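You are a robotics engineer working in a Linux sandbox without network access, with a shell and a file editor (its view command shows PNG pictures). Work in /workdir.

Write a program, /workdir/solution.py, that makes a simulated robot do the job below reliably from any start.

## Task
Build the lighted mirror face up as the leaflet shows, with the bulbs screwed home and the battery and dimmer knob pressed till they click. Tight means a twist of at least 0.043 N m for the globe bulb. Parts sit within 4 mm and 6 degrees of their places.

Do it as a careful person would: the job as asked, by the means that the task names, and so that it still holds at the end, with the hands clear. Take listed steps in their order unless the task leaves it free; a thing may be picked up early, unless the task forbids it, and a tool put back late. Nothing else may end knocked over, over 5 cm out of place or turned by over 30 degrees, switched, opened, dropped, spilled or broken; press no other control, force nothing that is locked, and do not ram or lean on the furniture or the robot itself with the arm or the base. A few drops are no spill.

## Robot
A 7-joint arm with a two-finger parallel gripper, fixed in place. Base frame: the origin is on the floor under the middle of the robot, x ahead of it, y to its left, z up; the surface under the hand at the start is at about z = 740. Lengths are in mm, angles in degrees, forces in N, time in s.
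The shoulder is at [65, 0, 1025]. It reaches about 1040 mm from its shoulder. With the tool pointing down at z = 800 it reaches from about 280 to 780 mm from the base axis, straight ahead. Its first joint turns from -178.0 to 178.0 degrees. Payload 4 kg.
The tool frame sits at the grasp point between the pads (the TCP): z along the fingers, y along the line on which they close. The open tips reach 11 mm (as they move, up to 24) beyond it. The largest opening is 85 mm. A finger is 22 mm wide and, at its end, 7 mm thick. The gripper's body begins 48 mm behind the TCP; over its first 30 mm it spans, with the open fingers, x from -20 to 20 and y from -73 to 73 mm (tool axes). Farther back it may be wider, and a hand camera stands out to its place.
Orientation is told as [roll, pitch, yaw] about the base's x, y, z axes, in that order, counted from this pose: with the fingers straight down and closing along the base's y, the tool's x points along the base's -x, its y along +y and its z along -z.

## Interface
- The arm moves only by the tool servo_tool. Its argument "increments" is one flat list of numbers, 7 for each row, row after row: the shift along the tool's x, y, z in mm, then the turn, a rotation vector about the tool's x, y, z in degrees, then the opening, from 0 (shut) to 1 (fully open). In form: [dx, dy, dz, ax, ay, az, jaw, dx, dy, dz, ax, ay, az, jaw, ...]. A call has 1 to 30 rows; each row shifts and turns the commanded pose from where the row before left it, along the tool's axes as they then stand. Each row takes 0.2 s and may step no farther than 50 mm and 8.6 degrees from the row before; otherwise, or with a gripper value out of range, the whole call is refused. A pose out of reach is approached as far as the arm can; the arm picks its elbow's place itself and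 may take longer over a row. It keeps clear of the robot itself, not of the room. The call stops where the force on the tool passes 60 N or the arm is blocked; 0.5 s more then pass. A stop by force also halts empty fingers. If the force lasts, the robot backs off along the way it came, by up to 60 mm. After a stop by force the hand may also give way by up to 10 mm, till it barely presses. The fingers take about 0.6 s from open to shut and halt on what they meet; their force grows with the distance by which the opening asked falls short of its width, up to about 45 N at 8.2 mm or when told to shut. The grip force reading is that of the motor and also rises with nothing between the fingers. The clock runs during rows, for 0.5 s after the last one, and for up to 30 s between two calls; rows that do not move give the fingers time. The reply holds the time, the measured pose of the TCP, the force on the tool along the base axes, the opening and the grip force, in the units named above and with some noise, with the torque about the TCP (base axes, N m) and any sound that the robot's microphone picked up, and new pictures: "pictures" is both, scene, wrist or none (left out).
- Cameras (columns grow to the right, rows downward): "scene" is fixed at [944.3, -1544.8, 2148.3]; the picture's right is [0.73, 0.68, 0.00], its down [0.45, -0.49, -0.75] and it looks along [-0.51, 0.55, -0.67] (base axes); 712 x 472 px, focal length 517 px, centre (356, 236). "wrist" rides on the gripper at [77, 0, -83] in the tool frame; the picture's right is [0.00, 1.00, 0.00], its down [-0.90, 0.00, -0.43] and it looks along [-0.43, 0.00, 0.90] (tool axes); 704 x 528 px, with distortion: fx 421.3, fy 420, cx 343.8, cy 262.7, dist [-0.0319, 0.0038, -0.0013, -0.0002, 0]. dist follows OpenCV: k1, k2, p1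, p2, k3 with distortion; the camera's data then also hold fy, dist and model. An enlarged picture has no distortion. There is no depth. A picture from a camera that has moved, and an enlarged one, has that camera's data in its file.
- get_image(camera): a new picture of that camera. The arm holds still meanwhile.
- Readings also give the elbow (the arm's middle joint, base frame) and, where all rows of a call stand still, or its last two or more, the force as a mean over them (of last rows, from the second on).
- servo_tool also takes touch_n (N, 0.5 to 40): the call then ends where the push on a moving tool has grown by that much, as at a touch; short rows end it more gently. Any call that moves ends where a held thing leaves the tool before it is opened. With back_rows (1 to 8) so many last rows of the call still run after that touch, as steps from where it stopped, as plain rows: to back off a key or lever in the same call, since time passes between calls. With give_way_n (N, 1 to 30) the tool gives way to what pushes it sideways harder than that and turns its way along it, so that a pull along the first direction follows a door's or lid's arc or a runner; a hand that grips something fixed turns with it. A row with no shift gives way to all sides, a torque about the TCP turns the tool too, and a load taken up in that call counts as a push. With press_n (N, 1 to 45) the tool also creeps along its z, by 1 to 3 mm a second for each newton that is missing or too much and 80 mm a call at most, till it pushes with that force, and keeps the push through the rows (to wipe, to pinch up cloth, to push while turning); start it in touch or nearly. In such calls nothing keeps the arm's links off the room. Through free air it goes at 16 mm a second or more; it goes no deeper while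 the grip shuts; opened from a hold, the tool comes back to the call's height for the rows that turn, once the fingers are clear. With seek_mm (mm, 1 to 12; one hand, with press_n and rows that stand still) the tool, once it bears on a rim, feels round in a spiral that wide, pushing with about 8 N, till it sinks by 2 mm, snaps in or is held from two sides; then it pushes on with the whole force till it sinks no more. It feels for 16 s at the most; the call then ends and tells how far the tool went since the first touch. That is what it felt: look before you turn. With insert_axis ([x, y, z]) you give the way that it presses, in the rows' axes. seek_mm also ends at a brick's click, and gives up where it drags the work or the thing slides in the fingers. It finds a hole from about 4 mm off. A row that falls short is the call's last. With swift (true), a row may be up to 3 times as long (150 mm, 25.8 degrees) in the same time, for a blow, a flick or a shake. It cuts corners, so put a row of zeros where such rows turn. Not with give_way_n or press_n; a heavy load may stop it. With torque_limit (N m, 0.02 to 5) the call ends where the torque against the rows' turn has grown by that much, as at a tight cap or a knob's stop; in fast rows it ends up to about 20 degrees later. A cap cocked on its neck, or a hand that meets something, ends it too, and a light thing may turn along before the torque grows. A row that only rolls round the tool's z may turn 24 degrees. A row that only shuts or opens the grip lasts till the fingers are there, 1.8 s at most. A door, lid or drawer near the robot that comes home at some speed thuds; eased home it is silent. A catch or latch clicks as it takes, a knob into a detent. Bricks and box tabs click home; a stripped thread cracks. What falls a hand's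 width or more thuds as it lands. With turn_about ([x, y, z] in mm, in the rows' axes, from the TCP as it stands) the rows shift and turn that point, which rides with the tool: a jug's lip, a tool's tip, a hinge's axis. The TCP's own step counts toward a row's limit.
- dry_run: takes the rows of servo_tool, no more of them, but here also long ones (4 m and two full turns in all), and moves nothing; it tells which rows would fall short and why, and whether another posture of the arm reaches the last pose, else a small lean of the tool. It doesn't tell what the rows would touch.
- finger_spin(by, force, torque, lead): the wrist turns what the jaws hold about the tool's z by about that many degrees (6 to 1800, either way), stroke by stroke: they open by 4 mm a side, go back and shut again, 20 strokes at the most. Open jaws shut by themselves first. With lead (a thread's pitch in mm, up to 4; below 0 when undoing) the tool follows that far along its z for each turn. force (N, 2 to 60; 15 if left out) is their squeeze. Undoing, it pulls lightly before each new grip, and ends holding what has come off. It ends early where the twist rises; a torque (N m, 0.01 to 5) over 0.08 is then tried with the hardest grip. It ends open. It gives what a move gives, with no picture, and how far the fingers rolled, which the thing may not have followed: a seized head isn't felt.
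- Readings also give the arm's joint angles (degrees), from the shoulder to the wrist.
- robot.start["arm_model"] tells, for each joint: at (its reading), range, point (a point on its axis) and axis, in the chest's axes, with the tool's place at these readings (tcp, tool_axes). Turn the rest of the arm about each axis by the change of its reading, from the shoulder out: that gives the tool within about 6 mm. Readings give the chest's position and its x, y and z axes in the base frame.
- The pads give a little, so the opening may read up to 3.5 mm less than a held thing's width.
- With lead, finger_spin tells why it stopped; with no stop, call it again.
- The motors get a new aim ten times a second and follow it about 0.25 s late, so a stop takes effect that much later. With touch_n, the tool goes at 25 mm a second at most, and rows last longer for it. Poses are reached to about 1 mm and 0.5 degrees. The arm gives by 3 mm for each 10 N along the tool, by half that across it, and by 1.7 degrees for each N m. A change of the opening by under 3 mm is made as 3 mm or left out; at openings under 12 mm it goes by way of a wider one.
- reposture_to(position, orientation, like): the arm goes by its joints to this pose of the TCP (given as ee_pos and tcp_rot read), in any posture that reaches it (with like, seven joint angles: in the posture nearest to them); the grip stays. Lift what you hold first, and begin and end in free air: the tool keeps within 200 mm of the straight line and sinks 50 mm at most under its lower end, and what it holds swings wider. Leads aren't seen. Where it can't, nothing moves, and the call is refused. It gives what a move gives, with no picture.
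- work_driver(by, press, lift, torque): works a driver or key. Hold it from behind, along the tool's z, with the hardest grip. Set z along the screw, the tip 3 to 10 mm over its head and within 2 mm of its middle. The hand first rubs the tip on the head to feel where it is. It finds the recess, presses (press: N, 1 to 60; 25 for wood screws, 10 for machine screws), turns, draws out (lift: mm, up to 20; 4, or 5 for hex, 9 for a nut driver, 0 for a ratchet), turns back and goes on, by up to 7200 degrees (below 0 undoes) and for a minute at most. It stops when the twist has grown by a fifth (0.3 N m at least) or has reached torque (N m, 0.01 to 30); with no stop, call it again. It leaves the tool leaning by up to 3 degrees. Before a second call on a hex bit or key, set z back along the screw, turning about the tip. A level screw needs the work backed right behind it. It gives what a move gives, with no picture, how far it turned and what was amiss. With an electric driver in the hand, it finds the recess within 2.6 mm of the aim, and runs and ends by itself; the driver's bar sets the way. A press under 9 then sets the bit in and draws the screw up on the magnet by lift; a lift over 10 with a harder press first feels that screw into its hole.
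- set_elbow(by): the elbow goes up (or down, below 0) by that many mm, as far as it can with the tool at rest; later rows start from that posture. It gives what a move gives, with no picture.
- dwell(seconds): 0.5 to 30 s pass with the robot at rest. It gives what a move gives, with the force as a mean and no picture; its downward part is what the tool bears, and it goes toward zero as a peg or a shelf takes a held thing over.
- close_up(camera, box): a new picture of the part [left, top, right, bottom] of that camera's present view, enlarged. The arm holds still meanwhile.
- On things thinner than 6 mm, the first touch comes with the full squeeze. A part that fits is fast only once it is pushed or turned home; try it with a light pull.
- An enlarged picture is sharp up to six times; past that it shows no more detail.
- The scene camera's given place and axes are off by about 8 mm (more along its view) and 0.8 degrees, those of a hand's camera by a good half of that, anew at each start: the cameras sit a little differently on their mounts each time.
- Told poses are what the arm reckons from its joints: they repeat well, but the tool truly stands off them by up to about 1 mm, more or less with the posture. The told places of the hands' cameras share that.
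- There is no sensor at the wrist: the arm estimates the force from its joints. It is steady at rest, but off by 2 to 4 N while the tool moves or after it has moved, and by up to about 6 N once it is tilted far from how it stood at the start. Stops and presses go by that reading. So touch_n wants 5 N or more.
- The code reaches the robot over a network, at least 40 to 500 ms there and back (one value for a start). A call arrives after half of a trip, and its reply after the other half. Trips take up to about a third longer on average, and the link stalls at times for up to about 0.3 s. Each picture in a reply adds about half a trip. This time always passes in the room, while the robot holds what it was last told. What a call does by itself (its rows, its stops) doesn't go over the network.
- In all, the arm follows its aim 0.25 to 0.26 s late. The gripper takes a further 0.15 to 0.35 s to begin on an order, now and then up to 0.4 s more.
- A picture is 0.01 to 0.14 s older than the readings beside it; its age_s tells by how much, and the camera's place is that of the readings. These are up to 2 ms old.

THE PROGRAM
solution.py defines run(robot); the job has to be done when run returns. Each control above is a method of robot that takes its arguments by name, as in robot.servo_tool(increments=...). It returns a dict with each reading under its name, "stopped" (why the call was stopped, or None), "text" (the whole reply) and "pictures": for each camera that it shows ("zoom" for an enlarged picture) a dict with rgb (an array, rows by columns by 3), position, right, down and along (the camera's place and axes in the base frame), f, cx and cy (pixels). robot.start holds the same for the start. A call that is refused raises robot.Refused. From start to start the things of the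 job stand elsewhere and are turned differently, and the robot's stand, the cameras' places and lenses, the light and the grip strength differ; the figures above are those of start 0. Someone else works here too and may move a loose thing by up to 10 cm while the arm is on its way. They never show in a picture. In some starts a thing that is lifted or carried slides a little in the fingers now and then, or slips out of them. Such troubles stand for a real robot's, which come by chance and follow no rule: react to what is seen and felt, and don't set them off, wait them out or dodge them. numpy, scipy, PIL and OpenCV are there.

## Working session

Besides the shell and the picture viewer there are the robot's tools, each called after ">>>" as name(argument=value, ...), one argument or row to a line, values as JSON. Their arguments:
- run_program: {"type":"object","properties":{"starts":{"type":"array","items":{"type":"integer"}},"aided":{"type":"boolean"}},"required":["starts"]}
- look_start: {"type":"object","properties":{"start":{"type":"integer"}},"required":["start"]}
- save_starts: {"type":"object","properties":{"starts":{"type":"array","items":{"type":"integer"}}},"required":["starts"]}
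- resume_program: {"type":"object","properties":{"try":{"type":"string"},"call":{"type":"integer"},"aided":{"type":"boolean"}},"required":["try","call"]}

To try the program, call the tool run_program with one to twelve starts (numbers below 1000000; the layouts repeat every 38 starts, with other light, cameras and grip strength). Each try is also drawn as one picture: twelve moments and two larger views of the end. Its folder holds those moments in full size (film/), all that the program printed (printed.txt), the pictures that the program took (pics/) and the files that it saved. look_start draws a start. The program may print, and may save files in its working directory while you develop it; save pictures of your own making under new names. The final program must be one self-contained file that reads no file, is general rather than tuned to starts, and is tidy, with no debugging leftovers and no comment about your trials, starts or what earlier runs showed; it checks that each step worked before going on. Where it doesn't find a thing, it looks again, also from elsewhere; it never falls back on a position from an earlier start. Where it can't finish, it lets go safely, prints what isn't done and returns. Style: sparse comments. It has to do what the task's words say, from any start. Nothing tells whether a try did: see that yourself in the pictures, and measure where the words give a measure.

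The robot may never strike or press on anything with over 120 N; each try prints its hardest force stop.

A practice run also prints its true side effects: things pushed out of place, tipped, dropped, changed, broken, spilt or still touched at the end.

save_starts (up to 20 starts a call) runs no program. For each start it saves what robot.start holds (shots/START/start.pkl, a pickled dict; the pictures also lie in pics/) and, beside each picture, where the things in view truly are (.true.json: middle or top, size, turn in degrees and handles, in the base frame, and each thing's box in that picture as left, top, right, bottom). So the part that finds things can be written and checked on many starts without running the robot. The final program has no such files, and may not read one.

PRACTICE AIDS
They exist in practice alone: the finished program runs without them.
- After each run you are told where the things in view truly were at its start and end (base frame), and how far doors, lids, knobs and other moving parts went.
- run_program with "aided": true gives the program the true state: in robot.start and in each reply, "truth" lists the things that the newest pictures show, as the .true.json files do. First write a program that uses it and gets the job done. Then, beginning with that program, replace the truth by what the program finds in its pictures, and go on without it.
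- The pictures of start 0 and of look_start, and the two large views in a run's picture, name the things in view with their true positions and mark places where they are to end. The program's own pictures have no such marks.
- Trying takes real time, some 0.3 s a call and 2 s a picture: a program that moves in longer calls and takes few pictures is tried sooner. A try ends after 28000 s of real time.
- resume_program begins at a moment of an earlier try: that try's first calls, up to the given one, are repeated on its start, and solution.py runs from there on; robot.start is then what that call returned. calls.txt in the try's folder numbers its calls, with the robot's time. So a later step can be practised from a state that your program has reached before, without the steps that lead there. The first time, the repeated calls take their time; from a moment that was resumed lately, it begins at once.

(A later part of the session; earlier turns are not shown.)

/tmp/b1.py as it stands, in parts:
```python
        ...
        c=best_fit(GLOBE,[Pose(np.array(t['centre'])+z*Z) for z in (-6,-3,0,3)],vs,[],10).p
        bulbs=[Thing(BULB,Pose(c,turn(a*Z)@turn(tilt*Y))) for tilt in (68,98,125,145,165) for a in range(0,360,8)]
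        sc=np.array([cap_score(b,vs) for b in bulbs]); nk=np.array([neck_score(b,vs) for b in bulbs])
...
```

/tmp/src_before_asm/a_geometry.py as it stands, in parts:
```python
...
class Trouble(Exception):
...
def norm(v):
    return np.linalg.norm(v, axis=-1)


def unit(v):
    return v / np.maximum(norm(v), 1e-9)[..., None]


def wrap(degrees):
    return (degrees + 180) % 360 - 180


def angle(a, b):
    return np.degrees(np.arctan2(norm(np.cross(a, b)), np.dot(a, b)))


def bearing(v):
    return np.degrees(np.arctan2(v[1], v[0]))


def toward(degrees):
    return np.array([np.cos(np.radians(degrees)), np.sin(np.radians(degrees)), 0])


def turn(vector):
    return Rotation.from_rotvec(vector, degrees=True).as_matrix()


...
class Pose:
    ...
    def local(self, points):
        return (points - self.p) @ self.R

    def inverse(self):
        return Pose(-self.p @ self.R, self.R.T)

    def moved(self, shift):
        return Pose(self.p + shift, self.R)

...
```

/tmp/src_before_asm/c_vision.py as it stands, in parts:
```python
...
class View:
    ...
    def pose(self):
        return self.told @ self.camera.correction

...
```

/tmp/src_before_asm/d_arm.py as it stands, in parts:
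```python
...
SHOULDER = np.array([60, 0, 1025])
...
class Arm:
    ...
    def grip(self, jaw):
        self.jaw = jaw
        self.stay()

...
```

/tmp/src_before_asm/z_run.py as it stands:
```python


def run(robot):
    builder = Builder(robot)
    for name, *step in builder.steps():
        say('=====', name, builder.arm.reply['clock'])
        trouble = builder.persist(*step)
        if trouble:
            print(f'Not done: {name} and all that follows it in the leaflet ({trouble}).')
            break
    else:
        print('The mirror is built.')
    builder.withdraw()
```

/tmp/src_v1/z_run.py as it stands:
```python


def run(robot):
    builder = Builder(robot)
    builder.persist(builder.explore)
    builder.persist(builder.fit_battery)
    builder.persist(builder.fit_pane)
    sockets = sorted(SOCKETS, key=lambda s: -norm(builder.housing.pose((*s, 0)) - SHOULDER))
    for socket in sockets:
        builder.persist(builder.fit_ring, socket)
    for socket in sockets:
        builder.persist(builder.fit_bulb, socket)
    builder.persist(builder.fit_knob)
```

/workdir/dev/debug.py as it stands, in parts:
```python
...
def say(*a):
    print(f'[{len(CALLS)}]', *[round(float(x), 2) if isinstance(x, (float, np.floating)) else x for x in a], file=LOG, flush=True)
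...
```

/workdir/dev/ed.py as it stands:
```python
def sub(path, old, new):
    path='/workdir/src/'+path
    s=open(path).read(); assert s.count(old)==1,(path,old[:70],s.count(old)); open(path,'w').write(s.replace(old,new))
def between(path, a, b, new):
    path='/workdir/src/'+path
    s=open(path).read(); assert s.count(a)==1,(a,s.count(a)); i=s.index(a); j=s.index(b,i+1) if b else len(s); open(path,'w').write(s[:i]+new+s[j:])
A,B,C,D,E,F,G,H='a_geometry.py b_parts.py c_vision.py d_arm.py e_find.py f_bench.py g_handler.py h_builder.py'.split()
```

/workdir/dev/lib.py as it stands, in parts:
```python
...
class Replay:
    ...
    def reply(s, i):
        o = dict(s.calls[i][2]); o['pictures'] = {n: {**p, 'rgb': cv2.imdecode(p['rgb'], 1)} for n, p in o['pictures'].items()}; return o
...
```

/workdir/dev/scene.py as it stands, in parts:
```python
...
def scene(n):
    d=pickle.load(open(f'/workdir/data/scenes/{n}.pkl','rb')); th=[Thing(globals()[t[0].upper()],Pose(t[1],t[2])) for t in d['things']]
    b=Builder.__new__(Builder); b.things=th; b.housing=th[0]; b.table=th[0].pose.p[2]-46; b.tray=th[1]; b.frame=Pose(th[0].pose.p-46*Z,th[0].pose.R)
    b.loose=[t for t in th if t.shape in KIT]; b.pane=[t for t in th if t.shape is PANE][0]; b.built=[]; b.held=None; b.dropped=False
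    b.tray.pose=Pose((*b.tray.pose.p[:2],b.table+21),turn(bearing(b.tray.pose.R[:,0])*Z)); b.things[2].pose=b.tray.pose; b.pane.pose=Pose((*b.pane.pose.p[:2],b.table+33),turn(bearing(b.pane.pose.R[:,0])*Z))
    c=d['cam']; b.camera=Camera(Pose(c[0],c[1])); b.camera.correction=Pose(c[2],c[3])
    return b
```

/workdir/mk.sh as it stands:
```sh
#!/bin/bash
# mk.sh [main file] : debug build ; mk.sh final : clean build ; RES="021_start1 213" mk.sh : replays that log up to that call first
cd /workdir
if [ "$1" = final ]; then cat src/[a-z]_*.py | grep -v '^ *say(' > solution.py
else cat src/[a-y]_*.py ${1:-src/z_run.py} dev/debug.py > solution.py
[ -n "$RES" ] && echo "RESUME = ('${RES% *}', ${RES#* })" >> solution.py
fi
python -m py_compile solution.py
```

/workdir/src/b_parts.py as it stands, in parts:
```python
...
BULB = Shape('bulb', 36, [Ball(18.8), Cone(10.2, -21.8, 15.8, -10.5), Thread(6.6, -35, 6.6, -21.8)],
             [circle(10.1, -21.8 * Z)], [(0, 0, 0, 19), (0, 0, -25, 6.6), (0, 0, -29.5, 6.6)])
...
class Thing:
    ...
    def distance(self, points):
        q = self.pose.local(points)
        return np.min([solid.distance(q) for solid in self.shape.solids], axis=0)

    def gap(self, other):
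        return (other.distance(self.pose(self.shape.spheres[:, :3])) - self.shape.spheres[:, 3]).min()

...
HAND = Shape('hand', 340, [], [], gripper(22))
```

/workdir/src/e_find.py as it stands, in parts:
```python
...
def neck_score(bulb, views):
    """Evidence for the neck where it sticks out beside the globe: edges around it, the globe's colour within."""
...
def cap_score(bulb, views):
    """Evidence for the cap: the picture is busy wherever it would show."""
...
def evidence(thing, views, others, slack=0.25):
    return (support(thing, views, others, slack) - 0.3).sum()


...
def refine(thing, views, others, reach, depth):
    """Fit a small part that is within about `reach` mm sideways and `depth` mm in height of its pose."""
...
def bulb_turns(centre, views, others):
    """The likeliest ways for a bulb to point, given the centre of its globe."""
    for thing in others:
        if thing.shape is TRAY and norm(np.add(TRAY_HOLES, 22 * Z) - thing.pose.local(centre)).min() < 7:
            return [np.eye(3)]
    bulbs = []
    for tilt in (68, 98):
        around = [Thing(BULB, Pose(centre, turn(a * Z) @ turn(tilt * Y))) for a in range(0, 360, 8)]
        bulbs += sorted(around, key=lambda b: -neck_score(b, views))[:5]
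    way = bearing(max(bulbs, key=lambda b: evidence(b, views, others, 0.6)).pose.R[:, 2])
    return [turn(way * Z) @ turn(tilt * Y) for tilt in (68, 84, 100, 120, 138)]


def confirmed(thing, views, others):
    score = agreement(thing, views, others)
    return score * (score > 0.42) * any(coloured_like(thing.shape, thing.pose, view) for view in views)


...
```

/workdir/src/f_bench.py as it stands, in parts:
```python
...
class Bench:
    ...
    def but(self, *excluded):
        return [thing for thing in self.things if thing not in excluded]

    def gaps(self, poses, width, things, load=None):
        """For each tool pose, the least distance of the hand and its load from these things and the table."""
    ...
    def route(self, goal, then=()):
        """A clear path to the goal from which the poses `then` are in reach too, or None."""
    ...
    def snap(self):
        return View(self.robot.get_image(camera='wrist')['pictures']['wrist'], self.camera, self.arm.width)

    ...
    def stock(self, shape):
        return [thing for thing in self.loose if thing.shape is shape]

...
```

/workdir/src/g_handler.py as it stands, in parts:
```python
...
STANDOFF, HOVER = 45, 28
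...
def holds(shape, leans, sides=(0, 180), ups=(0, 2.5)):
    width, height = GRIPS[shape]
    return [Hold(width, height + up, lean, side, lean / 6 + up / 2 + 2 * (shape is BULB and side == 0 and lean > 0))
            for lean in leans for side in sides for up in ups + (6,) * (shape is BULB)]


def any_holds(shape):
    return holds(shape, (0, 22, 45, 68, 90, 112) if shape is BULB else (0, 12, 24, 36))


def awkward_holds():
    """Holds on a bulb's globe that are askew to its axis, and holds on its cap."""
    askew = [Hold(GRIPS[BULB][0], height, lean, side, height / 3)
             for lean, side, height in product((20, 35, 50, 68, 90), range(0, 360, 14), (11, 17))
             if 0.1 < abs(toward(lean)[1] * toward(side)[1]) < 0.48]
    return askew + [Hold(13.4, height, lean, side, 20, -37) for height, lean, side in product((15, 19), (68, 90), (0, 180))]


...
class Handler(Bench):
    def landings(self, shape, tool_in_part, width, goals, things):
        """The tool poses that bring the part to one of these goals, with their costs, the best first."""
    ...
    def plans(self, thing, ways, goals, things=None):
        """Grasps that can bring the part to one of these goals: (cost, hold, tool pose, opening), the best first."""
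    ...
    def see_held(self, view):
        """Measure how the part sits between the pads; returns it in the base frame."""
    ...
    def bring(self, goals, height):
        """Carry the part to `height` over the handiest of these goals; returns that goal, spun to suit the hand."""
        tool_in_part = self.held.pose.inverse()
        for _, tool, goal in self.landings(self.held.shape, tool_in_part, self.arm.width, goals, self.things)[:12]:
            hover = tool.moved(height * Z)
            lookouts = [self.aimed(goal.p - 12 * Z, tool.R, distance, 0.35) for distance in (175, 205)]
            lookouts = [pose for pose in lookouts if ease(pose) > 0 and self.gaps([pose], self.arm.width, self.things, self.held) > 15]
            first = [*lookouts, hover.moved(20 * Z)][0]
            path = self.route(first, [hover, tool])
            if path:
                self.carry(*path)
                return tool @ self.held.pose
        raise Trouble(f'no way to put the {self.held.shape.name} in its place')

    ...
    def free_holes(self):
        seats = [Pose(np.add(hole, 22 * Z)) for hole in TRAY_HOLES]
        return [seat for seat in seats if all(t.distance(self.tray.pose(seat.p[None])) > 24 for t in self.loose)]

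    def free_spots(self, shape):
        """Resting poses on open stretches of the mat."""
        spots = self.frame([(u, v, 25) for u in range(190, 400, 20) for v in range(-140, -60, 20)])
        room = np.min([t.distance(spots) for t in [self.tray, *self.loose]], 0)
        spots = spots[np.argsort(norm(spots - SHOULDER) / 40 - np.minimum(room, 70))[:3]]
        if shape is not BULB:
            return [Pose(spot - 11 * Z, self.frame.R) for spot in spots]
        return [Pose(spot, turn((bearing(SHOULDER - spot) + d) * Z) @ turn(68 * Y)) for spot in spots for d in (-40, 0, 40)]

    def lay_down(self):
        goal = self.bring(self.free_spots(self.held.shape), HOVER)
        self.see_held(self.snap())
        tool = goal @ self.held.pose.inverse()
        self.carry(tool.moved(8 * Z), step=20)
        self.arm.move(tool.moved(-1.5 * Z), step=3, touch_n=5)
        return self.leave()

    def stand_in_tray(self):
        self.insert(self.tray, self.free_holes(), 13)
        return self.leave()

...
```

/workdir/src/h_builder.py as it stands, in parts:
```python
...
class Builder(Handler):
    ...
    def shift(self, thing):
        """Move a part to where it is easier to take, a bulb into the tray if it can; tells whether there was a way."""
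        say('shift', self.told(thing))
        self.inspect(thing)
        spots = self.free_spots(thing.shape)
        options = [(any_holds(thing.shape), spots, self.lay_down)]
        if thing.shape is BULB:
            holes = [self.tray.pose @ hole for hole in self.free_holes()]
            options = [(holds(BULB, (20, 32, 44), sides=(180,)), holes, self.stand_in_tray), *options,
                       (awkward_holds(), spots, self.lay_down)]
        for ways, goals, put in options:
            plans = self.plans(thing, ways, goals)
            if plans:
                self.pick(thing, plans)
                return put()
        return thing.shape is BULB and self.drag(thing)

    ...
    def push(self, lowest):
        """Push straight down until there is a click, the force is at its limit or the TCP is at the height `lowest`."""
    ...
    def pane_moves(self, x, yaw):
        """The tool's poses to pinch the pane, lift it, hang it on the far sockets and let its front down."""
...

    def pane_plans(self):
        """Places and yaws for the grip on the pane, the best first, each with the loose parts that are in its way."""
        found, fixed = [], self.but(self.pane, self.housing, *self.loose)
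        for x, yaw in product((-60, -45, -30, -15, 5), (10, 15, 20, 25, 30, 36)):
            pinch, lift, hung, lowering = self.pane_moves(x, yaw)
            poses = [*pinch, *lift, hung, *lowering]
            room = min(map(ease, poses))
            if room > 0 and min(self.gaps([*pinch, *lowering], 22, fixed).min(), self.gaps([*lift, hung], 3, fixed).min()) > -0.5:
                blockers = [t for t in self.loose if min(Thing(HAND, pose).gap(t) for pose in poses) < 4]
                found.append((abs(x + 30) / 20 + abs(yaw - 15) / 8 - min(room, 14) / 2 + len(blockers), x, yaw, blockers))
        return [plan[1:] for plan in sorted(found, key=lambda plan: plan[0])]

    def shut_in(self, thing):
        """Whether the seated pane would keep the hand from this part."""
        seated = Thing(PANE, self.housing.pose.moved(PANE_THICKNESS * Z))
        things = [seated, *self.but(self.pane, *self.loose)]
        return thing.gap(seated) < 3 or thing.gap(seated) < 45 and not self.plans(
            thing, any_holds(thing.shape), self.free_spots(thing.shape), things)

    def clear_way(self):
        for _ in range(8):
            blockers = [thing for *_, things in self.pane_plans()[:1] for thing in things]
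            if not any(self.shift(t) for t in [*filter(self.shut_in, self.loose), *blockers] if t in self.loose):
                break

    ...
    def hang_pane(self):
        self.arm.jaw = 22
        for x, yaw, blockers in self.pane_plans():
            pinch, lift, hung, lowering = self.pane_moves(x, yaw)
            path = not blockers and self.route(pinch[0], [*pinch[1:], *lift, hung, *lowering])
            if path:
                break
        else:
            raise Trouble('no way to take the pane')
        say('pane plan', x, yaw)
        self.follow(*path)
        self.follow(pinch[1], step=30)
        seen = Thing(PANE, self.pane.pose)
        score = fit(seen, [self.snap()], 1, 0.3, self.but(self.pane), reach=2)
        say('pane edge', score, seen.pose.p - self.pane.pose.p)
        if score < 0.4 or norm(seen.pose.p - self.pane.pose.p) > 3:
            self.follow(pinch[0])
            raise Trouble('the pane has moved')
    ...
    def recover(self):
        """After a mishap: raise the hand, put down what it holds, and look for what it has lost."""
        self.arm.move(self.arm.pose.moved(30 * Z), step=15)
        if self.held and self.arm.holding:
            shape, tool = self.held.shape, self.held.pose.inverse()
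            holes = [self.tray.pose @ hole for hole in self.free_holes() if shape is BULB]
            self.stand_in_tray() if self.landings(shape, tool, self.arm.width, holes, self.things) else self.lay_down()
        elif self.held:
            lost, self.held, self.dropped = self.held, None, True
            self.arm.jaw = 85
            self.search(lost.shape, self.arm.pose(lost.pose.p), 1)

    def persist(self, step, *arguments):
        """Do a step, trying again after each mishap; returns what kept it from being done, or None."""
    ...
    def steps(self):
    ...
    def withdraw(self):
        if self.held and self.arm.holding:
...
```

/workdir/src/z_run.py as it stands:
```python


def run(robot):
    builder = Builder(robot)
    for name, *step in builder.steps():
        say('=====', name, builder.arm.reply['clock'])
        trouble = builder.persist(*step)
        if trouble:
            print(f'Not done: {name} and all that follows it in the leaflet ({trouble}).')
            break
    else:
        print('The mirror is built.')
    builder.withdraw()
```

```bash
cd /workdir; python - <<'E'
exec(open('/workdir/dev/ed.py').read())
between(E,'    bulbs = []\n    for tilt in (68, 98):','def confirmed(','''    bulbs = [Thing(BULB, Pose(centre, turn(a * Z) @ turn(tilt * Y))) for tilt in (68, 98, 145, 165) for a in range(0, 360, 8)]
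    bulbs.sort(key=lambda b: -neck_score(b, views) - cap_score(b, views) / 2)
    if bulbs[0].pose.R[2, 2] < -0.5:
        return [b.pose.R for b in bulbs[:3]]
    lying = [b for b in bulbs if b.pose.R[2, 2] > -0.5][:8]
    way = bearing(max(lying, key=lambda b: evidence(b, views, others, 0.6)).pose.R[:, 2])
    return [turn(way * Z) @ turn(tilt * Y) for tilt in (68, 84, 100, 120)]


''')
s=open('/tmp/b1.py').read()
i=s.index("        bulbs=[Thing")
s=s[:i]+'''        b=Thing(BULB,Pose(c)); t0=time.time(); sc=refine(b,vs,[],16,6); true=unit(c-t['centre'])
        print(run,i,t['tilt'],f"{sc:.2f} t{angle(b.pose.R[:,2],Z):3.0f} d{wrap(bearing(b.pose.R[:,2])-bearing(true)):4.0f}",np.round(b.pose(-8*Z)-t['centre'],1),round(time.time()-t0,1))
'''
open('/tmp/b1.py','w').write(s)
E
python /tmp/b1.py 030_start7 030_start20 030_start2 030_start33 030_start0 030_start36 030_start22; grep -h "pick bulb" runs/030_start*/log.txt | grep -v " t[0-3]/" | cut -c1-170
```

```text
030_start7 359 100 0.90 t102 d  -0 [ 0.5 -0.6  0.1] 0.4
030_start7 378 68 0.94 t 67 d  -4 [ 0.4 -0.5  0.1] 0.4
030_start7 413 139 0.82 t141 d   3 [ 0.1 -0.3 -0.3] 0.4
030_start20 74 68 0.90 t 69 d  -9 [ 0.8  0.8 -1.4] 0.4
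030_start20 234 160 0.70 t160 d -21 [ 0.9  0.6 -0.2] 0.4
030_start20 234 68 0.83 t 65 d  -2 [ 0.9  0.5 -1. ] 0.5
030_start20 259 70 0.91 t 69 d   3 [ 0.6 -0.1 -0. ] 0.4
030_start2 87 67 0.91 t 67 d  17 [-2.3  0.4 -0. ] 0.4
030_start2 174 67 0.94 t 67 d   9 [-1.   1.1  0.1] 0.4
030_start2 296 68 0.89 t 69 d   6 [-1.   0.1 -0.3] 0.4
030_start2 372 68 0.50 t134 d  23 [-1.8 -1.9  8.3] 0.4
030_start2 415 68 0.81 t 66 d  -6 [-0.9  1.7  0. ] 0.5
030_start2 434 68 0.94 t 68 d  11 [-1.4  0.5  0.2] 0.5
030_start33 74 95 0.82 t 96 d  -2 [-0.2 -0.4 -0.7] 0.5
030_start33 86 68 0.88 t 68 d  -0 [0.4 0.1 0.1] 0.5
030_start33 103 68 0.89 t 67 d  -2 [-0.3 -0.5 -0.5] 0.5
030_start33 120 67 0.83 t 67 d   1 [ 0.1  0.2 -0.8] 0.5
030_start33 120 68 0.80 t 70 d   0 [ 0.7  0.1 -1. ] 0.5
030_start33 137 68 0.85 t 68 d  -0 [ 0.3 -0.4 -1.3] 0.5
030_start33 161 68 0.93 t 67 d   2 [ 0.2  0.2 -0.4] 0.5
030_start33 358 100 0.81 t103 d   6 [-0.6  0.7 -0.2] 0.4
030_start33 525 68 0.86 t 66 d   3 [ 0.6 -0.4 -0.6] 0.5
030_start33 550 68 0.92 t 66 d  -2 [ 0.3 -0.3 -0.7] 0.5
030_start0 346 67 0.91 t 66 d  -5 [ 0.6 -0.1  0.4] 0.5
030_start0 368 68 0.72 t 68 d  -4 [ 1.2  0.5 -4.1] 0.5
030_start0 422 68 0.86 t 68 d  -6 [ 0.8 -0.2 -1.8] 0.4
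030_start36 403 68 0.77 t 70 d  -1 [-0.5  0.7 -0. ] 0.5
030_start36 403 68 0.92 t 66 d  -5 [-0.6  0.3 -0.5] 0.5
030_start36 422 68 0.93 t 66 d   4 [-0.6  0.6 -0.3] 0.5
030_start36 477 67 0.88 t 64 d   3 [-0.9  0.4  0.8] 0.5
030_start22 76 67 0.90 t 67 d  -5 [1.5 0.1 0.1] 0.5
030_start22 95 68 0.92 t 66 d  -5 [ 1.  -0.3 -1.4] 0.4
030_start22 95 68 0.95 t 67 d   1 [ 0.4  0.2 -0.7] 0.4
030_start22 374 68 0.91 t 69 d   4 [ 0.3  0.4 -1. ] 0.4
030_start22 467 68 0.94 t 66 d   2 [ 0.8  0.2 -0.1] 0.4
030_start22 486 68 0.95 t 68 d  -4 [ 0.4 -0.2 -0.5] 0.4
[352] pick bulb@[372  88  26] t66/67 err[ 0.6 -0.4  0.4] 0.91 moved [-0.01 -0.28 -0.06] lean 20.0 jaw 52.6 roll 62.42 ease 58.17
[409] pick bulb@[234 148  18] t69/68 err[ 0.8 -0.3 -1.5] 0.79 moved [-0.44  0.32  0.94] lean 68.0 jaw 52.6 roll 93.65 ease 5.58
[433] pick bulb@[ 190 -138   24] t67/68 err[ 0.8 -0.5 -1.1] 0.94 moved [ 0.19 -0.23 -0.67] lean 44.0 jaw 52.6 roll -2.3 ease 29.79
[264] pick bulb@[ 309 -134   26] t65/67 err[-0.1 -1.4  0.6] 0.94 moved [ 1.03 -1.61 -0.39] lean 0.0 jaw 52.6 roll 105.02 ease 45.44
[421] pick bulb@[315 162  18] t68/68 err[-0.2  3.  -1.6] 0.84 moved [ 0.76  1.44 -1.82] lean 68.0 jaw 52.6 roll -132.33 ease 23.38
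[440] pick bulb@[ 228 -141   25] t68/68 err[-1.4 -0.3  0.1] 0.86 moved [-0.06 -0.77 -0.08] lean 15.0 jaw 52.6 roll 68.93 ease 18.19
[246] pick bulb@[184 140  19] t54/160 err[ -4.3  -2.3 -11.5] 0.68 moved [ 0.24  0.   -0.03] lean 68.0 jaw 52.6 roll 5.3 ease 85.71
[82] pick bulb@[184 109  24] t67/67 err[ 2.3 -0.5 -0.8] 0.83 moved [ 0.75 -0.52 -0.84] lean 68.0 jaw 52.6 roll 114.88 ease 33.08
[361] pick bulb@[ 195 -204   17] t68/68 err[ 1.8 -1.2 -1.5] 0.9 moved [ 0.44 -0.9  -0.28] lean 68.0 jaw 52.6 roll 100.06 ease 29.82
[380] pick bulb@[ 351 -139   25] t67/68 err[0.  0.9 0.1] 0.87 moved [-0.21  0.39  1.37] lean 15.0 jaw 52.6 roll -71.61 ease 29.89
[416] pick bulb@[ 252 -141   24] t67/68 err[-0.4 -0.2 -0.9] 0.94 moved [-0.5   0.03  0.74] lean 44.0 jaw 52.6 roll 4.84 ease 6.12
[473] pick bulb@[364  85  23] t66/68 err[ 1.4  1.4 -2.1] 0.84 moved [ 0.62  1.14 -1.98] lean 68.0 jaw 52.6 roll -143.5 ease 27.12
[492] pick bulb@[ 232 -139   25] t67/68 err[-0.1 -0.6 -0.1] 0.88 moved [-0.59 -0.33  0.46] lean 15.0 jaw 52.6 roll 84.34 ease 9.11
[148] pick bulb@[152 133  18] t69/68 err[-0.3  0.4 -1.2] 0.82 moved [-0.63  0.88 -0.37] lean 68.0 jaw 45.6 roll -84.28 ease 10.5
[308] pick bulb@[ 191 -140   25] t67/68 err[-1.4 -0.  -0.4] 0.82 moved [-1.63 -0.25 -0.03] lean 15.0 jaw 45.6 roll -74.01 ease 23.78
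[462] pick bulb@[313 -51  24] t102/100 err[-0.9 -0.5 -0.2] 0.91 moved [-0.4  -0.74 -0.  ] lean 44.0 jaw 52.6 roll 16.56 ease 30.79
[536] pick bulb@[230 164  18] t69/68 err[ 1.4 -0.  -1.2] 0.82 moved [ 0.94  0.65 -0.31] lean 68.0 jaw 52.6 roll 154.95 ease 15.5
[556] pick bulb@[ 191 -141   26] t66/68 err[-1.  -0.6  0.6] 0.91 moved [-1.21 -0.31  1.26] lean 0.0 jaw 52.6 roll -76.69 ease 24.61
[222] pick bulb@[339 -59  26] t67/67 err[ 0.8 -0.9  0.3] 0.85 moved [-1.95 -2.07  0.34] lean 15.0 jaw 45.6 roll 111.31 ease 36.95
[409] pick bulb@[375  72  25] t70/68 err[-0.4 -0.6 -0.2] 0.82 moved [ 0.41 -0.75 -0.16] lean 90.0 jaw 52.6 roll -159.08 ease 57.02
[428] pick bulb@[ 185 -138   25] t66/68 err[-1.9  0.7 -0.3] 0.93 moved [-1.27  0.08 -0.03] lean 0.0 jaw 52.6 roll -83.15 ease 47.94
[463] pick bulb@[291 171  18] t68/68 err[-1.   1.2 -1.5] 0.91 moved [-0.2   0.35 -0.51] lean 35.0 jaw 52.6 roll -71.08 ease 12.03
[483] pick bulb@[ 186 -138   25] t64/67 err[-2.3  0.4 -0.3] 0.88 moved [-1.42  0.02 -1.09] lean 0.0 jaw 45.6 roll -80.43 ease 50.4
[330] pick bulb@[372 153  19] t66/68 err[ 0.5 -2.  -0.7] 0.86 moved [ 0.34 -1.36 -0.06] lean 0.0 jaw 52.6 roll 74.14 ease 37.32
[365] pick bulb@[372   1  24] t103/100 err[ 1.4 -1.  -0.4] 0.96 moved [ 0.86 -0.37 -0.5 ] lean 68.0 jaw 52.6 roll 122.53 ease 11.28
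[384] pick bulb@[ 189 -139   25] t67/68 err[ 0.4 -1.2 -0.2] 0.88 moved [ 0.04 -0.72 -0.23] lean 15.0 jaw 52.6 roll 73.87 ease 22.74
```

```bash
cd /workdir; python - <<'E'
exec(open('/workdir/dev/ed.py').read())
sub(E,'''    if bulbs[0].pose.R[2, 2] < -0.5:
        return [b.pose.R for b in bulbs[:3]]
    lying = [b for b in bulbs if b.pose.R[2, 2] > -0.5][:8]
''','''    cap_up, lying = [b.pose.R for b in bulbs[:3] if b.pose.R[2, 2] < -0.5], [b for b in bulbs if b.pose.R[2, 2] > -0.5][:8]
''')
sub(E,"    return [turn(way * Z) @ turn(tilt * Y) for tilt in (68, 84, 100, 120)]","    return cap_up + [turn(way * Z) @ turn(tilt * Y) for tilt in (68, 84, 100, 120)]")
E
python /tmp/b1.py 030_start7 030_start20 030_start2 030_start33 | awk '{print}' | head -22
```

```text
030_start7 359 100 0.90 t102 d  -0 [ 0.5 -0.6  0.1] 0.5
030_start7 378 68 0.94 t 67 d  -4 [ 0.4 -0.5  0.1] 0.5
030_start7 413 139 0.82 t141 d   3 [ 0.1 -0.3 -0.3] 0.5
030_start20 74 68 0.90 t 69 d  -9 [ 0.8  0.8 -1.4] 0.5
030_start20 234 160 0.67 t155 d -18 [ 0.3  1.  -0.9] 0.5
030_start20 234 68 0.83 t 65 d  -2 [ 0.9  0.5 -1. ] 0.5
030_start20 259 70 0.91 t 69 d   3 [ 0.6 -0.1 -0. ] 0.4
030_start2 87 67 0.91 t 67 d  17 [-2.3  0.4 -0. ] 0.5
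030_start2 174 67 0.94 t 67 d   9 [-1.   1.1  0.1] 0.5
030_start2 296 68 0.89 t 69 d   6 [-1.   0.1 -0.3] 0.4
030_start2 372 68 0.80 t 72 d   7 [-1.1  0.5 -0.1] 0.5
030_start2 415 68 0.81 t 66 d  -6 [-0.9  1.7  0. ] 0.5
030_start2 434 68 0.94 t 68 d  11 [-1.4  0.5  0.2] 0.5
030_start33 74 95 0.82 t 96 d  -2 [-0.2 -0.4 -0.7] 0.5
030_start33 86 68 0.88 t 68 d  -0 [0.4 0.1 0.1] 0.5
030_start33 103 68 0.89 t 67 d  -2 [-0.3 -0.5 -0.5] 0.4
030_start33 120 67 0.83 t 67 d   1 [ 0.1  0.2 -0.8] 0.4
030_start33 120 68 0.80 t 70 d   0 [ 0.7  0.1 -1. ] 0.5
030_start33 137 68 0.85 t 68 d  -0 [ 0.3 -0.4 -1.3] 0.4
030_start33 161 68 0.93 t 67 d   2 [ 0.2  0.2 -0.4] 0.4
030_start33 358 100 0.81 t103 d   6 [-0.6  0.7 -0.2] 0.5
030_start33 525 68 0.86 t 66 d   3 [ 0.6 -0.4 -0.6] 0.5
```

```bash
cd /workdir; python - <<'E'
exec(open('/workdir/dev/ed.py').read())
between(G,'    def free_spots(self, shape):','        self.see_held(self.snap())\n        tool = goal','''    def free_spots(self, shape, anyhow=False):
        """Resting poses on open stretches of the mat; a bulb's globe faces the robot unless any way will do."""
        spots = self.frame([(u, v, 25) for u in range(190, 400, 20) for v in range(-140, -60, 20)])
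        room = np.min([t.distance(spots) for t in [self.tray, *self.loose]], 0)
        spots = spots[np.argsort(norm(spots - SHOULDER) / 40 - np.minimum(room, 70))[:3]]
        if shape is not BULB:
            return [Pose(spot - 11 * Z, self.frame.R) for spot in spots]
        ways = product(range(0, 360, 45), (68, 98)) if anyhow else product((-40, 0, 40), [68])
        return [Pose(spot, turn((bearing(SHOULDER - spot) + way) * Z) @ turn(tilt * Y)) for way, tilt in ways for spot in spots]

    def can_land(self, goals):
        return self.landings(self.held.shape, self.held.pose.inverse(), self.arm.width, goals, self.things)

    def lay_down(self):
        spots = self.free_spots(self.held.shape)
        goal = self.bring(spots if self.can_land(spots) else self.free_spots(self.held.shape, anyhow=True), HOVER)
''')
sub(G,'''        tool_in_part = self.held.pose.inverse()
        for _, tool, goal in self.landings(self.held.shape, tool_in_part, self.arm.width, goals, self.things)[:12]:''','''        for _, tool, goal in self.can_land(goals)[:12]:''')
sub(H,'''                       (awkward_holds(), spots, self.lay_down)]''','''                       (awkward_holds(), spots, self.lay_down),
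                       (holds(BULB, (90, 112, 135, 158)), self.free_spots(BULB, anyhow=True), self.lay_down)]''')
sub(H,'''            shape, tool = self.held.shape, self.held.pose.inverse()
            holes = [self.tray.pose @ hole for hole in self.free_holes() if shape is BULB]
            self.stand_in_tray() if self.landings(shape, tool, self.arm.width, holes, self.things) else self.lay_down()''','''            holes = [self.tray.pose @ hole for hole in self.free_holes() if self.held.shape is BULB]
            self.stand_in_tray() if self.can_land(holes) else self.lay_down()''')
E
cat > /tmp/s1.py <<'E'
exec(open('/workdir/dev/scene.py').read())
b=scene(7)
t=min(b.stock(BULB),key=lambda t:norm(b.frame.local(t.pose.p)[:2]-(276,134)))
print(b.told(t)); 
for tilt in (139,160,178):
  for az in range(0,360,60):
    t.pose=Pose(t.pose.p,turn((34+az)*Z)@turn(tilt*Y)); t0=time.time()
    out=[]
    for ways,goals in ((any_holds(BULB),b.free_spots(BULB)),(awkward_holds(),b.free_spots(BULB)),(holds(BULB,(90,112,135,158)),b.free_spots(BULB,True))):
        p=b.plans(t,ways,goals); out.append((len(p), p and round(angle(p[0][1].tool.R[:,2],-Z)), p and round(angle(p[0][2].R[:,2],-Z))))
    print(tilt,az,out,round(time.time()-t0,1))
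E
python /tmp/s1.py
```

```text
bulb@[276 134  19] t65
139 0 [(0, [], []), (0, [], []), (12, 158, 19)] 0.7
139 60 [(0, [], []), (0, [], []), (8, 135, 11)] 1.4
139 120 [(6, 90, 51), (8, 90, 51), (14, 90, 51)] 1.9
139 180 [(13, 112, 27), (3, 90, 55), (31, 112, 27)] 2.2
139 240 [(4, 112, 27), (0, [], []), (12, 112, 27)] 1.6
139 300 [(0, [], []), (0, [], []), (8, 158, 20)] 1.1
160 0 [(0, [], []), (0, [], []), (6, 158, 11)] 0.6
160 60 [(0, [], []), (0, [], []), (2, 158, 6)] 0.7
160 120 [(4, 112, 49), (0, [], []), (19, 112, 49)] 1.2
160 180 [(2, 112, 51), (0, [], []), (46, 112, 51)] 1.5
160 240 [(0, [], []), (0, [], []), (19, 135, 25)] 1.0
160 300 [(0, [], []), (0, [], []), (6, 158, 6)] 0.7
178 0 [(0, [], []), (0, [], []), (31, 158, 23)] 0.7
178 60 [(0, [], []), (0, [], []), (28, 158, 21)] 0.7
178 120 [(0, [], []), (0, [], []), (26, 158, 20)] 0.9
178 180 [(0, [], []), (0, [], []), (48, 135, 45)] 1.2
178 240 [(0, [], []), (0, [], []), (50, 135, 45)] 1.2
178 300 [(0, [], []), (0, [], []), (35, 135, 47)] 0.9
```

```bash
cd /workdir; python - <<'E'
exec(open('/workdir/dev/ed.py').read())
between(H,'    def pane_plans(self):','    def shut_in(','''    def pane_grips(self):
        """Places and yaws for the grip on the pane, the best first, each with the loose parts that are in its way."""
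        found, fixed = [], self.but(self.pane, self.housing, *self.loose)
        for x, yaw in product(range(-75, 91, 15), (5, 10, 15, 20, 25, 30, 36, 42)):
            pinch, lift, hung, lowering = self.pane_moves(x, yaw)
            poses = [*pinch, *lift, hung, *lowering]
            room, lever = min(map(ease, poses)), abs(toward(yaw) @ (x, 110, 0))
            if room > 0 and min(self.gaps([*pinch, *lowering], 22, fixed).min(), self.gaps([*lift, hung], 3, fixed).min()) > -0.5:
                blockers = [t for t in self.loose if min(Thing(HAND, pose).gap(t) for pose in poses) < 4]
                found.append((lever / 20 + abs(yaw - 15) / 8 - min(room, 12) / 2 + len(blockers), x, yaw, blockers))
        return [grip[1:] for grip in sorted(found, key=lambda grip: grip[0])]

    def pane_plan(self, grips):
        """The first of these grips with which the arm can do all the moves, and the path to it."""
        for x, yaw, blockers in grips:
            pinch, lift, hung, lowering = self.pane_moves(x, yaw)
            path = self.route(pinch[0], [*pinch[1:], *lift, hung.moved(20 * Z), hung.moved(-14 * Z), *lowering])
            say('   grip', x, yaw, len(blockers), bool(path))
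            if path:
                return x, yaw, blockers, path
        raise Trouble('no way to take the pane')

''')
sub(H,"            blockers = [thing for *_, things in self.pane_plans()[:1] for thing in things]\n","            blockers = self.pane_plan(self.pane_grips())[2]\n")
between(H,"        for x, yaw, blockers in self.pane_plans():","        say('pane plan'","""        x, yaw, _, path = self.pane_plan([grip for grip in self.pane_grips() if not grip[2]])
        pinch, lift, hung, lowering = self.pane_moves(x, yaw)
""")
E
cat > /tmp/s2.py <<'E'
exec(open('/workdir/dev/scene.py').read())
for n in (0,20,22,31,32,35,24,13,15,7):
    b=scene(n); t0=time.time(); g=b.pane_grips()
    print(n,len(g),[(x,y,len(bl)) for x,y,bl in g[:9]],round(time.time()-t0,1))
E
python /tmp/s2.py
cat > dev/panemain.py <<'E'

def run(robot):
    builder = Builder(robot)
    for name, *step in islice(builder.steps(), 3):
        say('=====', name, builder.arm.reply['clock'])
        trouble = builder.persist(*step)
        if trouble:
            print(f'Not done: {name} ({trouble}).')
            break
    builder.withdraw()
E
```

```text
0 73 [(-30, 15, 0), (-15, 15, 0), (-45, 15, 0), (-15, 10, 0), (-45, 20, 0), (-30, 20, 0), (-30, 10, 0), (0, 15, 0), (-60, 15, 0)] 0.6
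20 35 [(-45, 20, 0), (-45, 25, 0), (-60, 20, 0), (-60, 25, 0), (-60, 30, 0), (-30, 25, 0), (-75, 20, 0), (-75, 25, 0), (-45, 30, 0)] 0.3
22 19 [(-60, 30, 0), (-75, 25, 0), (-45, 30, 0), (-60, 25, 0), (-30, 30, 0), (-30, 36, 0), (-15, 36, 0), (0, 36, 0), (-45, 25, 0)] 0.2
31 53 [(-30, 15, 0), (-45, 15, 0), (-45, 20, 0), (-30, 20, 0), (-60, 15, 0), (-45, 25, 0), (-60, 20, 0), (-60, 25, 0), (-15, 20, 0)] 0.4
32 66 [(-30, 15, 0), (-15, 15, 0), (-45, 15, 0), (-15, 10, 0), (-45, 20, 0), (-30, 20, 0), (-30, 10, 0), (0, 15, 0), (-60, 15, 0)] 0.5
35 62 [(-30, 15, 0), (-15, 15, 0), (-45, 15, 0), (-45, 20, 0), (-30, 20, 0), (0, 15, 0), (-60, 15, 0), (-45, 25, 0), (-60, 20, 0)] 0.5
24 58 [(-30, 15, 0), (-15, 15, 0), (-45, 15, 0), (-15, 10, 0), (-30, 10, 0), (0, 15, 0), (-15, 5, 0), (0, 10, 0), (0, 5, 0)] 0.5
13 87 [(-30, 15, 0), (-15, 15, 0), (-45, 15, 0), (-15, 10, 0), (-45, 20, 0), (-30, 20, 0), (-30, 10, 0), (0, 15, 0), (-60, 15, 0)] 0.7
15 65 [(-30, 15, 0), (-15, 15, 0), (-45, 15, 0), (-15, 10, 0), (-30, 20, 0), (-30, 10, 0), (0, 15, 0), (-60, 15, 0), (-15, 5, 0)] 0.5
7 58 [(-30, 15, 0), (-45, 15, 0), (-45, 20, 0), (-30, 20, 0), (-60, 15, 0), (-45, 25, 0), (-60, 20, 0), (-60, 25, 0), (-15, 20, 0)] 0.5
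```

```bash
cd /workdir; ./mk.sh dev/panemain.py
```

```text
(no output)
```

>>> run_program(
  starts=[32,22,24,31],
  aided=true,
)

```text
start 32: the program ran to its end; ended at 422 s after 714 calls; force stops 0; side effects: none; picture: runs/033_start32/film.png
truly, at the start (base frame, mm): mirror housing middle [259.0, 471.0, 777.0], turned -45.0 degrees; mirror pane middle [33.0, 662.0, 771.0], turned -45.0 degrees; trim ring middle [340.0, 310.0, 753.0], turned 14.0 degrees; trim ring middle [388.0, 243.0, 753.0], turned -45.0 degrees; trim ring middle [436.0, 194.0, 753.0], turned -45.0 degrees; trim ring middle [331.0, 112.0, 747.0], turned -111.0 degrees; trim ring middle [313.0, 227.0, 753.0], turned -166.0 degrees; trim ring middle [388.0, 146.0, 753.0], turned -45.0 degrees; battery pack middle [172.0, 305.0, 754.0], turned -7.0 degrees; globe bulb middle [390.0, 340.0, 775.0], turned -45.0 degrees; globe bulb middle [439.0, 291.0, 775.0], turned -45.0 degrees; globe bulb middle [502.0, 205.0, 762.0], turned -133.0 degrees; globe bulb middle [580.0, 394.0, 756.0], turned 96.0 degrees; globe bulb middle [489.0, 340.0, 775.0], turned -45.0 degrees; globe bulb middle [538.0, 291.0, 775.0], turned -45.0 degrees; black dimmer knob middle [-14.0, 519.0, 754.0], turned 51.0 degrees
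truly, at the end (base frame, mm): mirror housing middle [259.0, 471.0, 777.0], turned -45.0 degrees; mirror pane middle [259.0, 472.0, 787.0], turned -45.0 degrees; trim ring middle [340.0, 310.0, 753.0], turned 14.0 degrees; trim ring middle [388.0, 243.0, 753.0], turned -45.0 degrees; trim ring middle [436.0, 195.0, 753.0], turned -45.0 degrees; trim ring middle [331.0, 112.0, 747.0], turned -111.0 degrees; trim ring middle [313.0, 227.0, 753.0], turned -166.0 degrees; trim ring middle [388.0, 146.0, 753.0], turned -45.0 degrees; globe bulb middle [390.0, 340.0, 775.0], turned -45.0 degrees; globe bulb middle [439.0, 291.0, 775.0], turned -45.0 degrees; globe bulb middle [502.0, 205.0, 762.0], turned -137.0 degrees; globe bulb middle [580.0, 394.0, 756.0], turned 96.0 degrees; globe bulb middle [489.0, 340.0, 775.0], turned -45.0 degrees; globe bulb middle [538.0, 291.0, 775.0], turned -45.0 degrees; black dimmer knob middle [434.0, 95.0, 754.0], turned -69.0 degrees; project board middle [234.0, 446.0, 755.0], turned -45.0 degrees

start 22: the program ran to its end; ended at 337 s after 181 calls; force stops 0; side effects: none; picture: runs/033_start22/film.png
truly, at the start (base frame, mm): mirror housing middle [365.0, 365.0, 777.0], turned -45.0 degrees; mirror pane middle [139.0, 556.0, 771.0], turned -45.0 degrees; trim ring middle [406.0, 41.0, 750.0], turned 153.0 degrees; trim ring middle [566.0, 33.0, 753.0], turned -152.0 degrees; trim ring middle [523.0, 86.0, 753.0], turned 53.0 degrees; trim ring middle [317.0, 128.0, 750.0], turned -129.0 degrees; trim ring middle [455.0, 163.0, 753.0], turned -46.0 degrees; trim ring middle [494.0, 40.0, 753.0], turned -45.0 degrees; battery pack middle [231.0, 288.0, 754.0], turned 41.0 degrees; globe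 bulb middle [355.0, 91.0, 756.0], turned 143.0 degrees; globe bulb middle [545.0, 185.0, 775.0], turned -45.0 degrees; globe bulb middle [595.0, 135.0, 775.0], turned -45.0 degrees; globe bulb middle [564.0, 315.0, 762.0], turned 160.0 degrees; globe bulb middle [595.0, 234.0, 775.0], turned -45.0 degrees; globe bulb middle [675.0, 162.0, 762.0], turned -152.0 degrees; black dimmer knob middle [108.0, 364.0, 754.0], turned -59.0 degrees
truly, at the end (base frame, mm): mirror housing middle [502.0, 522.0, 775.0], turned -124.0 degrees; mirror pane middle [332.0, 300.0, 766.0], turned 21.0 degrees; trim ring middle [406.0, 41.0, 750.0], turned 153.0 degrees; trim ring middle [566.0, 33.0, 753.0], turned -152.0 degrees; trim ring middle [523.0, 86.0, 753.0], turned 53.0 degrees; trim ring middle [317.0, 128.0, 750.0], turned -129.0 degrees; trim ring middle [455.0, 163.0, 753.0], turned -46.0 degrees; trim ring middle [494.0, 40.0, 753.0], turned -45.0 degrees; battery pack middle [511.0, 516.0, 774.0], turned -124.0 degrees; globe bulb middle [355.0, 91.0, 756.0], turned 143.0 degrees; globe bulb middle [545.0, 185.0, 775.0], turned -45.0 degrees; globe bulb middle [595.0, 135.0, 775.0], turned -45.0 degrees; globe bulb middle [564.0, 315.0, 762.0], turned 161.0 degrees; globe bulb middle [595.0, 234.0, 775.0], turned -45.0 degrees; globe bulb middle [675.0, 162.0, 762.0], turned -155.0 degrees; black dimmer knob middle [108.0, 364.0, 754.0], turned -59.0 degrees
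Not done: the pane (the pane was not found again).

start 24: the program ran to its end; ended at 221 s after 130 calls; force stops 0; side effects: none; picture: runs/033_start24/film.png
truly, at the start (base frame, mm): mirror housing middle [388.0, 630.0, 777.0], turned -46.0 degrees; mirror pane middle [164.0, 823.0, 771.0], turned -46.0 degrees; trim ring middle [690.0, 351.0, 753.0], turned -72.0 degrees; trim ring middle [488.0, 416.0, 753.0], turned 148.0 degrees; trim ring middle [537.0, 338.0, 753.0], turned 54.0 degrees; trim ring middle [328.0, 457.0, 753.0], turned 170.0 degrees; trim ring middle [466.0, 352.0, 753.0], turned -46.0 degrees; trim ring middle [532.0, 255.0, 753.0], turned -168.0 degrees; battery pack middle [272.0, 526.0, 754.0], turned 74.0 degrees; globe bulb middle [465.0, 485.0, 762.0], turned 99.0 degrees; globe bulb middle [566.0, 447.0, 775.0], turned -46.0 degrees; globe bulb middle [615.0, 397.0, 775.0], turned -46.0 degrees; globe bulb middle [749.0, 570.0, 756.0], turned -69.0 degrees; globe bulb middle [616.0, 496.0, 775.0], turned -46.0 degrees; globe bulb middle [611.0, 326.0, 762.0], turned 27.0 degrees; black dimmer knob middle [180.0, 597.0, 754.0], turned -87.0 degrees
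truly, at the end (base frame, mm): mirror housing middle [388.0, 630.0, 777.0], turned -46.0 degrees; mirror pane middle [388.0, 631.0, 787.0], turned -46.0 degrees; trim ring middle [690.0, 351.0, 753.0], turned -72.0 degrees; trim ring middle [488.0, 416.0, 753.0], turned 148.0 degrees; trim ring middle [537.0, 338.0, 753.0], turned 54.0 degrees; trim ring middle [328.0, 457.0, 753.0], turned 170.0 degrees; trim ring middle [466.0, 352.0, 753.0], turned -46.0 degrees; trim ring middle [532.0, 255.0, 753.0], turned -168.0 degrees; globe bulb middle [430.0, 395.0, 762.0], turned 87.0 degrees; globe bulb middle [566.0, 447.0, 775.0], turned -46.0 degrees; globe bulb middle [615.0, 397.0, 775.0], turned -46.0 degrees; globe bulb middle [749.0, 570.0, 756.0], turned -69.0 degrees; globe bulb middle [616.0, 496.0, 775.0], turned -46.0 degrees; globe bulb middle [611.0, 326.0, 762.0], turned 27.0 degrees; black dimmer knob middle [180.0, 598.0, 754.0], turned -87.0 degrees; project board middle [363.0, 605.0, 755.0], turned -46.0 degrees

start 31: the program ran to its end; ended at 356 s after 372 calls; force stops 0; side effects: none; picture: runs/033_start31/film.png
truly, at the start (base frame, mm): mirror housing middle [294.0, 436.0, 777.0], turned -45.0 degrees; mirror pane middle [68.0, 626.0, 771.0], turned -45.0 degrees; trim ring middle [377.0, 65.0, 747.0], turned -153.0 degrees; trim ring middle [397.0, 224.0, 753.0], turned -121.0 degrees; trim ring middle [459.0, 177.0, 753.0], turned 130.0 degrees; trim ring middle [293.0, 167.0, 752.0], turned 158.0 degrees; trim ring middle [463.0, 70.0, 753.0], turned 0.0 degrees; trim ring middle [424.0, 111.0, 753.0], turned -45.0 degrees; battery pack middle [225.0, 293.0, 754.0], turned 170.0 degrees; globe bulb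 middle [425.0, 305.0, 775.0], turned -45.0 degrees; globe bulb middle [474.0, 255.0, 775.0], turned -45.0 degrees; globe bulb middle [611.0, 236.0, 766.0], turned -75.0 degrees; globe bulb middle [632.0, 300.0, 756.0], turned -87.0 degrees; globe bulb middle [520.0, 396.0, 756.0], turned 66.0 degrees; globe bulb middle [364.0, 160.0, 762.0], turned 116.0 degrees; black dimmer knob middle [118.0, 415.0, 754.0], turned 135.0 degrees
truly, at the end (base frame, mm): mirror housing middle [294.0, 436.0, 777.0], turned -45.0 degrees; mirror pane middle [294.0, 437.0, 787.0], turned -45.0 degrees; trim ring middle [377.0, 65.0, 747.0], turned -153.0 degrees; trim ring middle [397.0, 224.0, 753.0], turned -121.0 degrees; trim ring middle [459.0, 178.0, 753.0], turned 130.0 degrees; trim ring middle [293.0, 167.0, 752.0], turned 158.0 degrees; trim ring middle [463.0, 70.0, 753.0], turned 1.0 degrees; trim ring middle [424.0, 111.0, 753.0], turned -45.0 degrees; globe bulb middle [425.0, 305.0, 775.0], turned -45.0 degrees; globe bulb middle [475.0, 255.0, 775.0], turned -45.0 degrees; globe bulb middle [611.0, 236.0, 766.0], turned -75.0 degrees; globe bulb middle [632.0, 300.0, 756.0], turned -87.0 degrees; globe bulb middle [520.0, 109.0, 762.0], turned -36.0 degrees; globe bulb middle [364.0, 160.0, 762.0], turned 116.0 degrees; black dimmer knob middle [118.0, 415.0, 754.0], turned 135.0 degrees; project board middle [269.0, 411.0, 755.0], turned -45.0 degrees
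```

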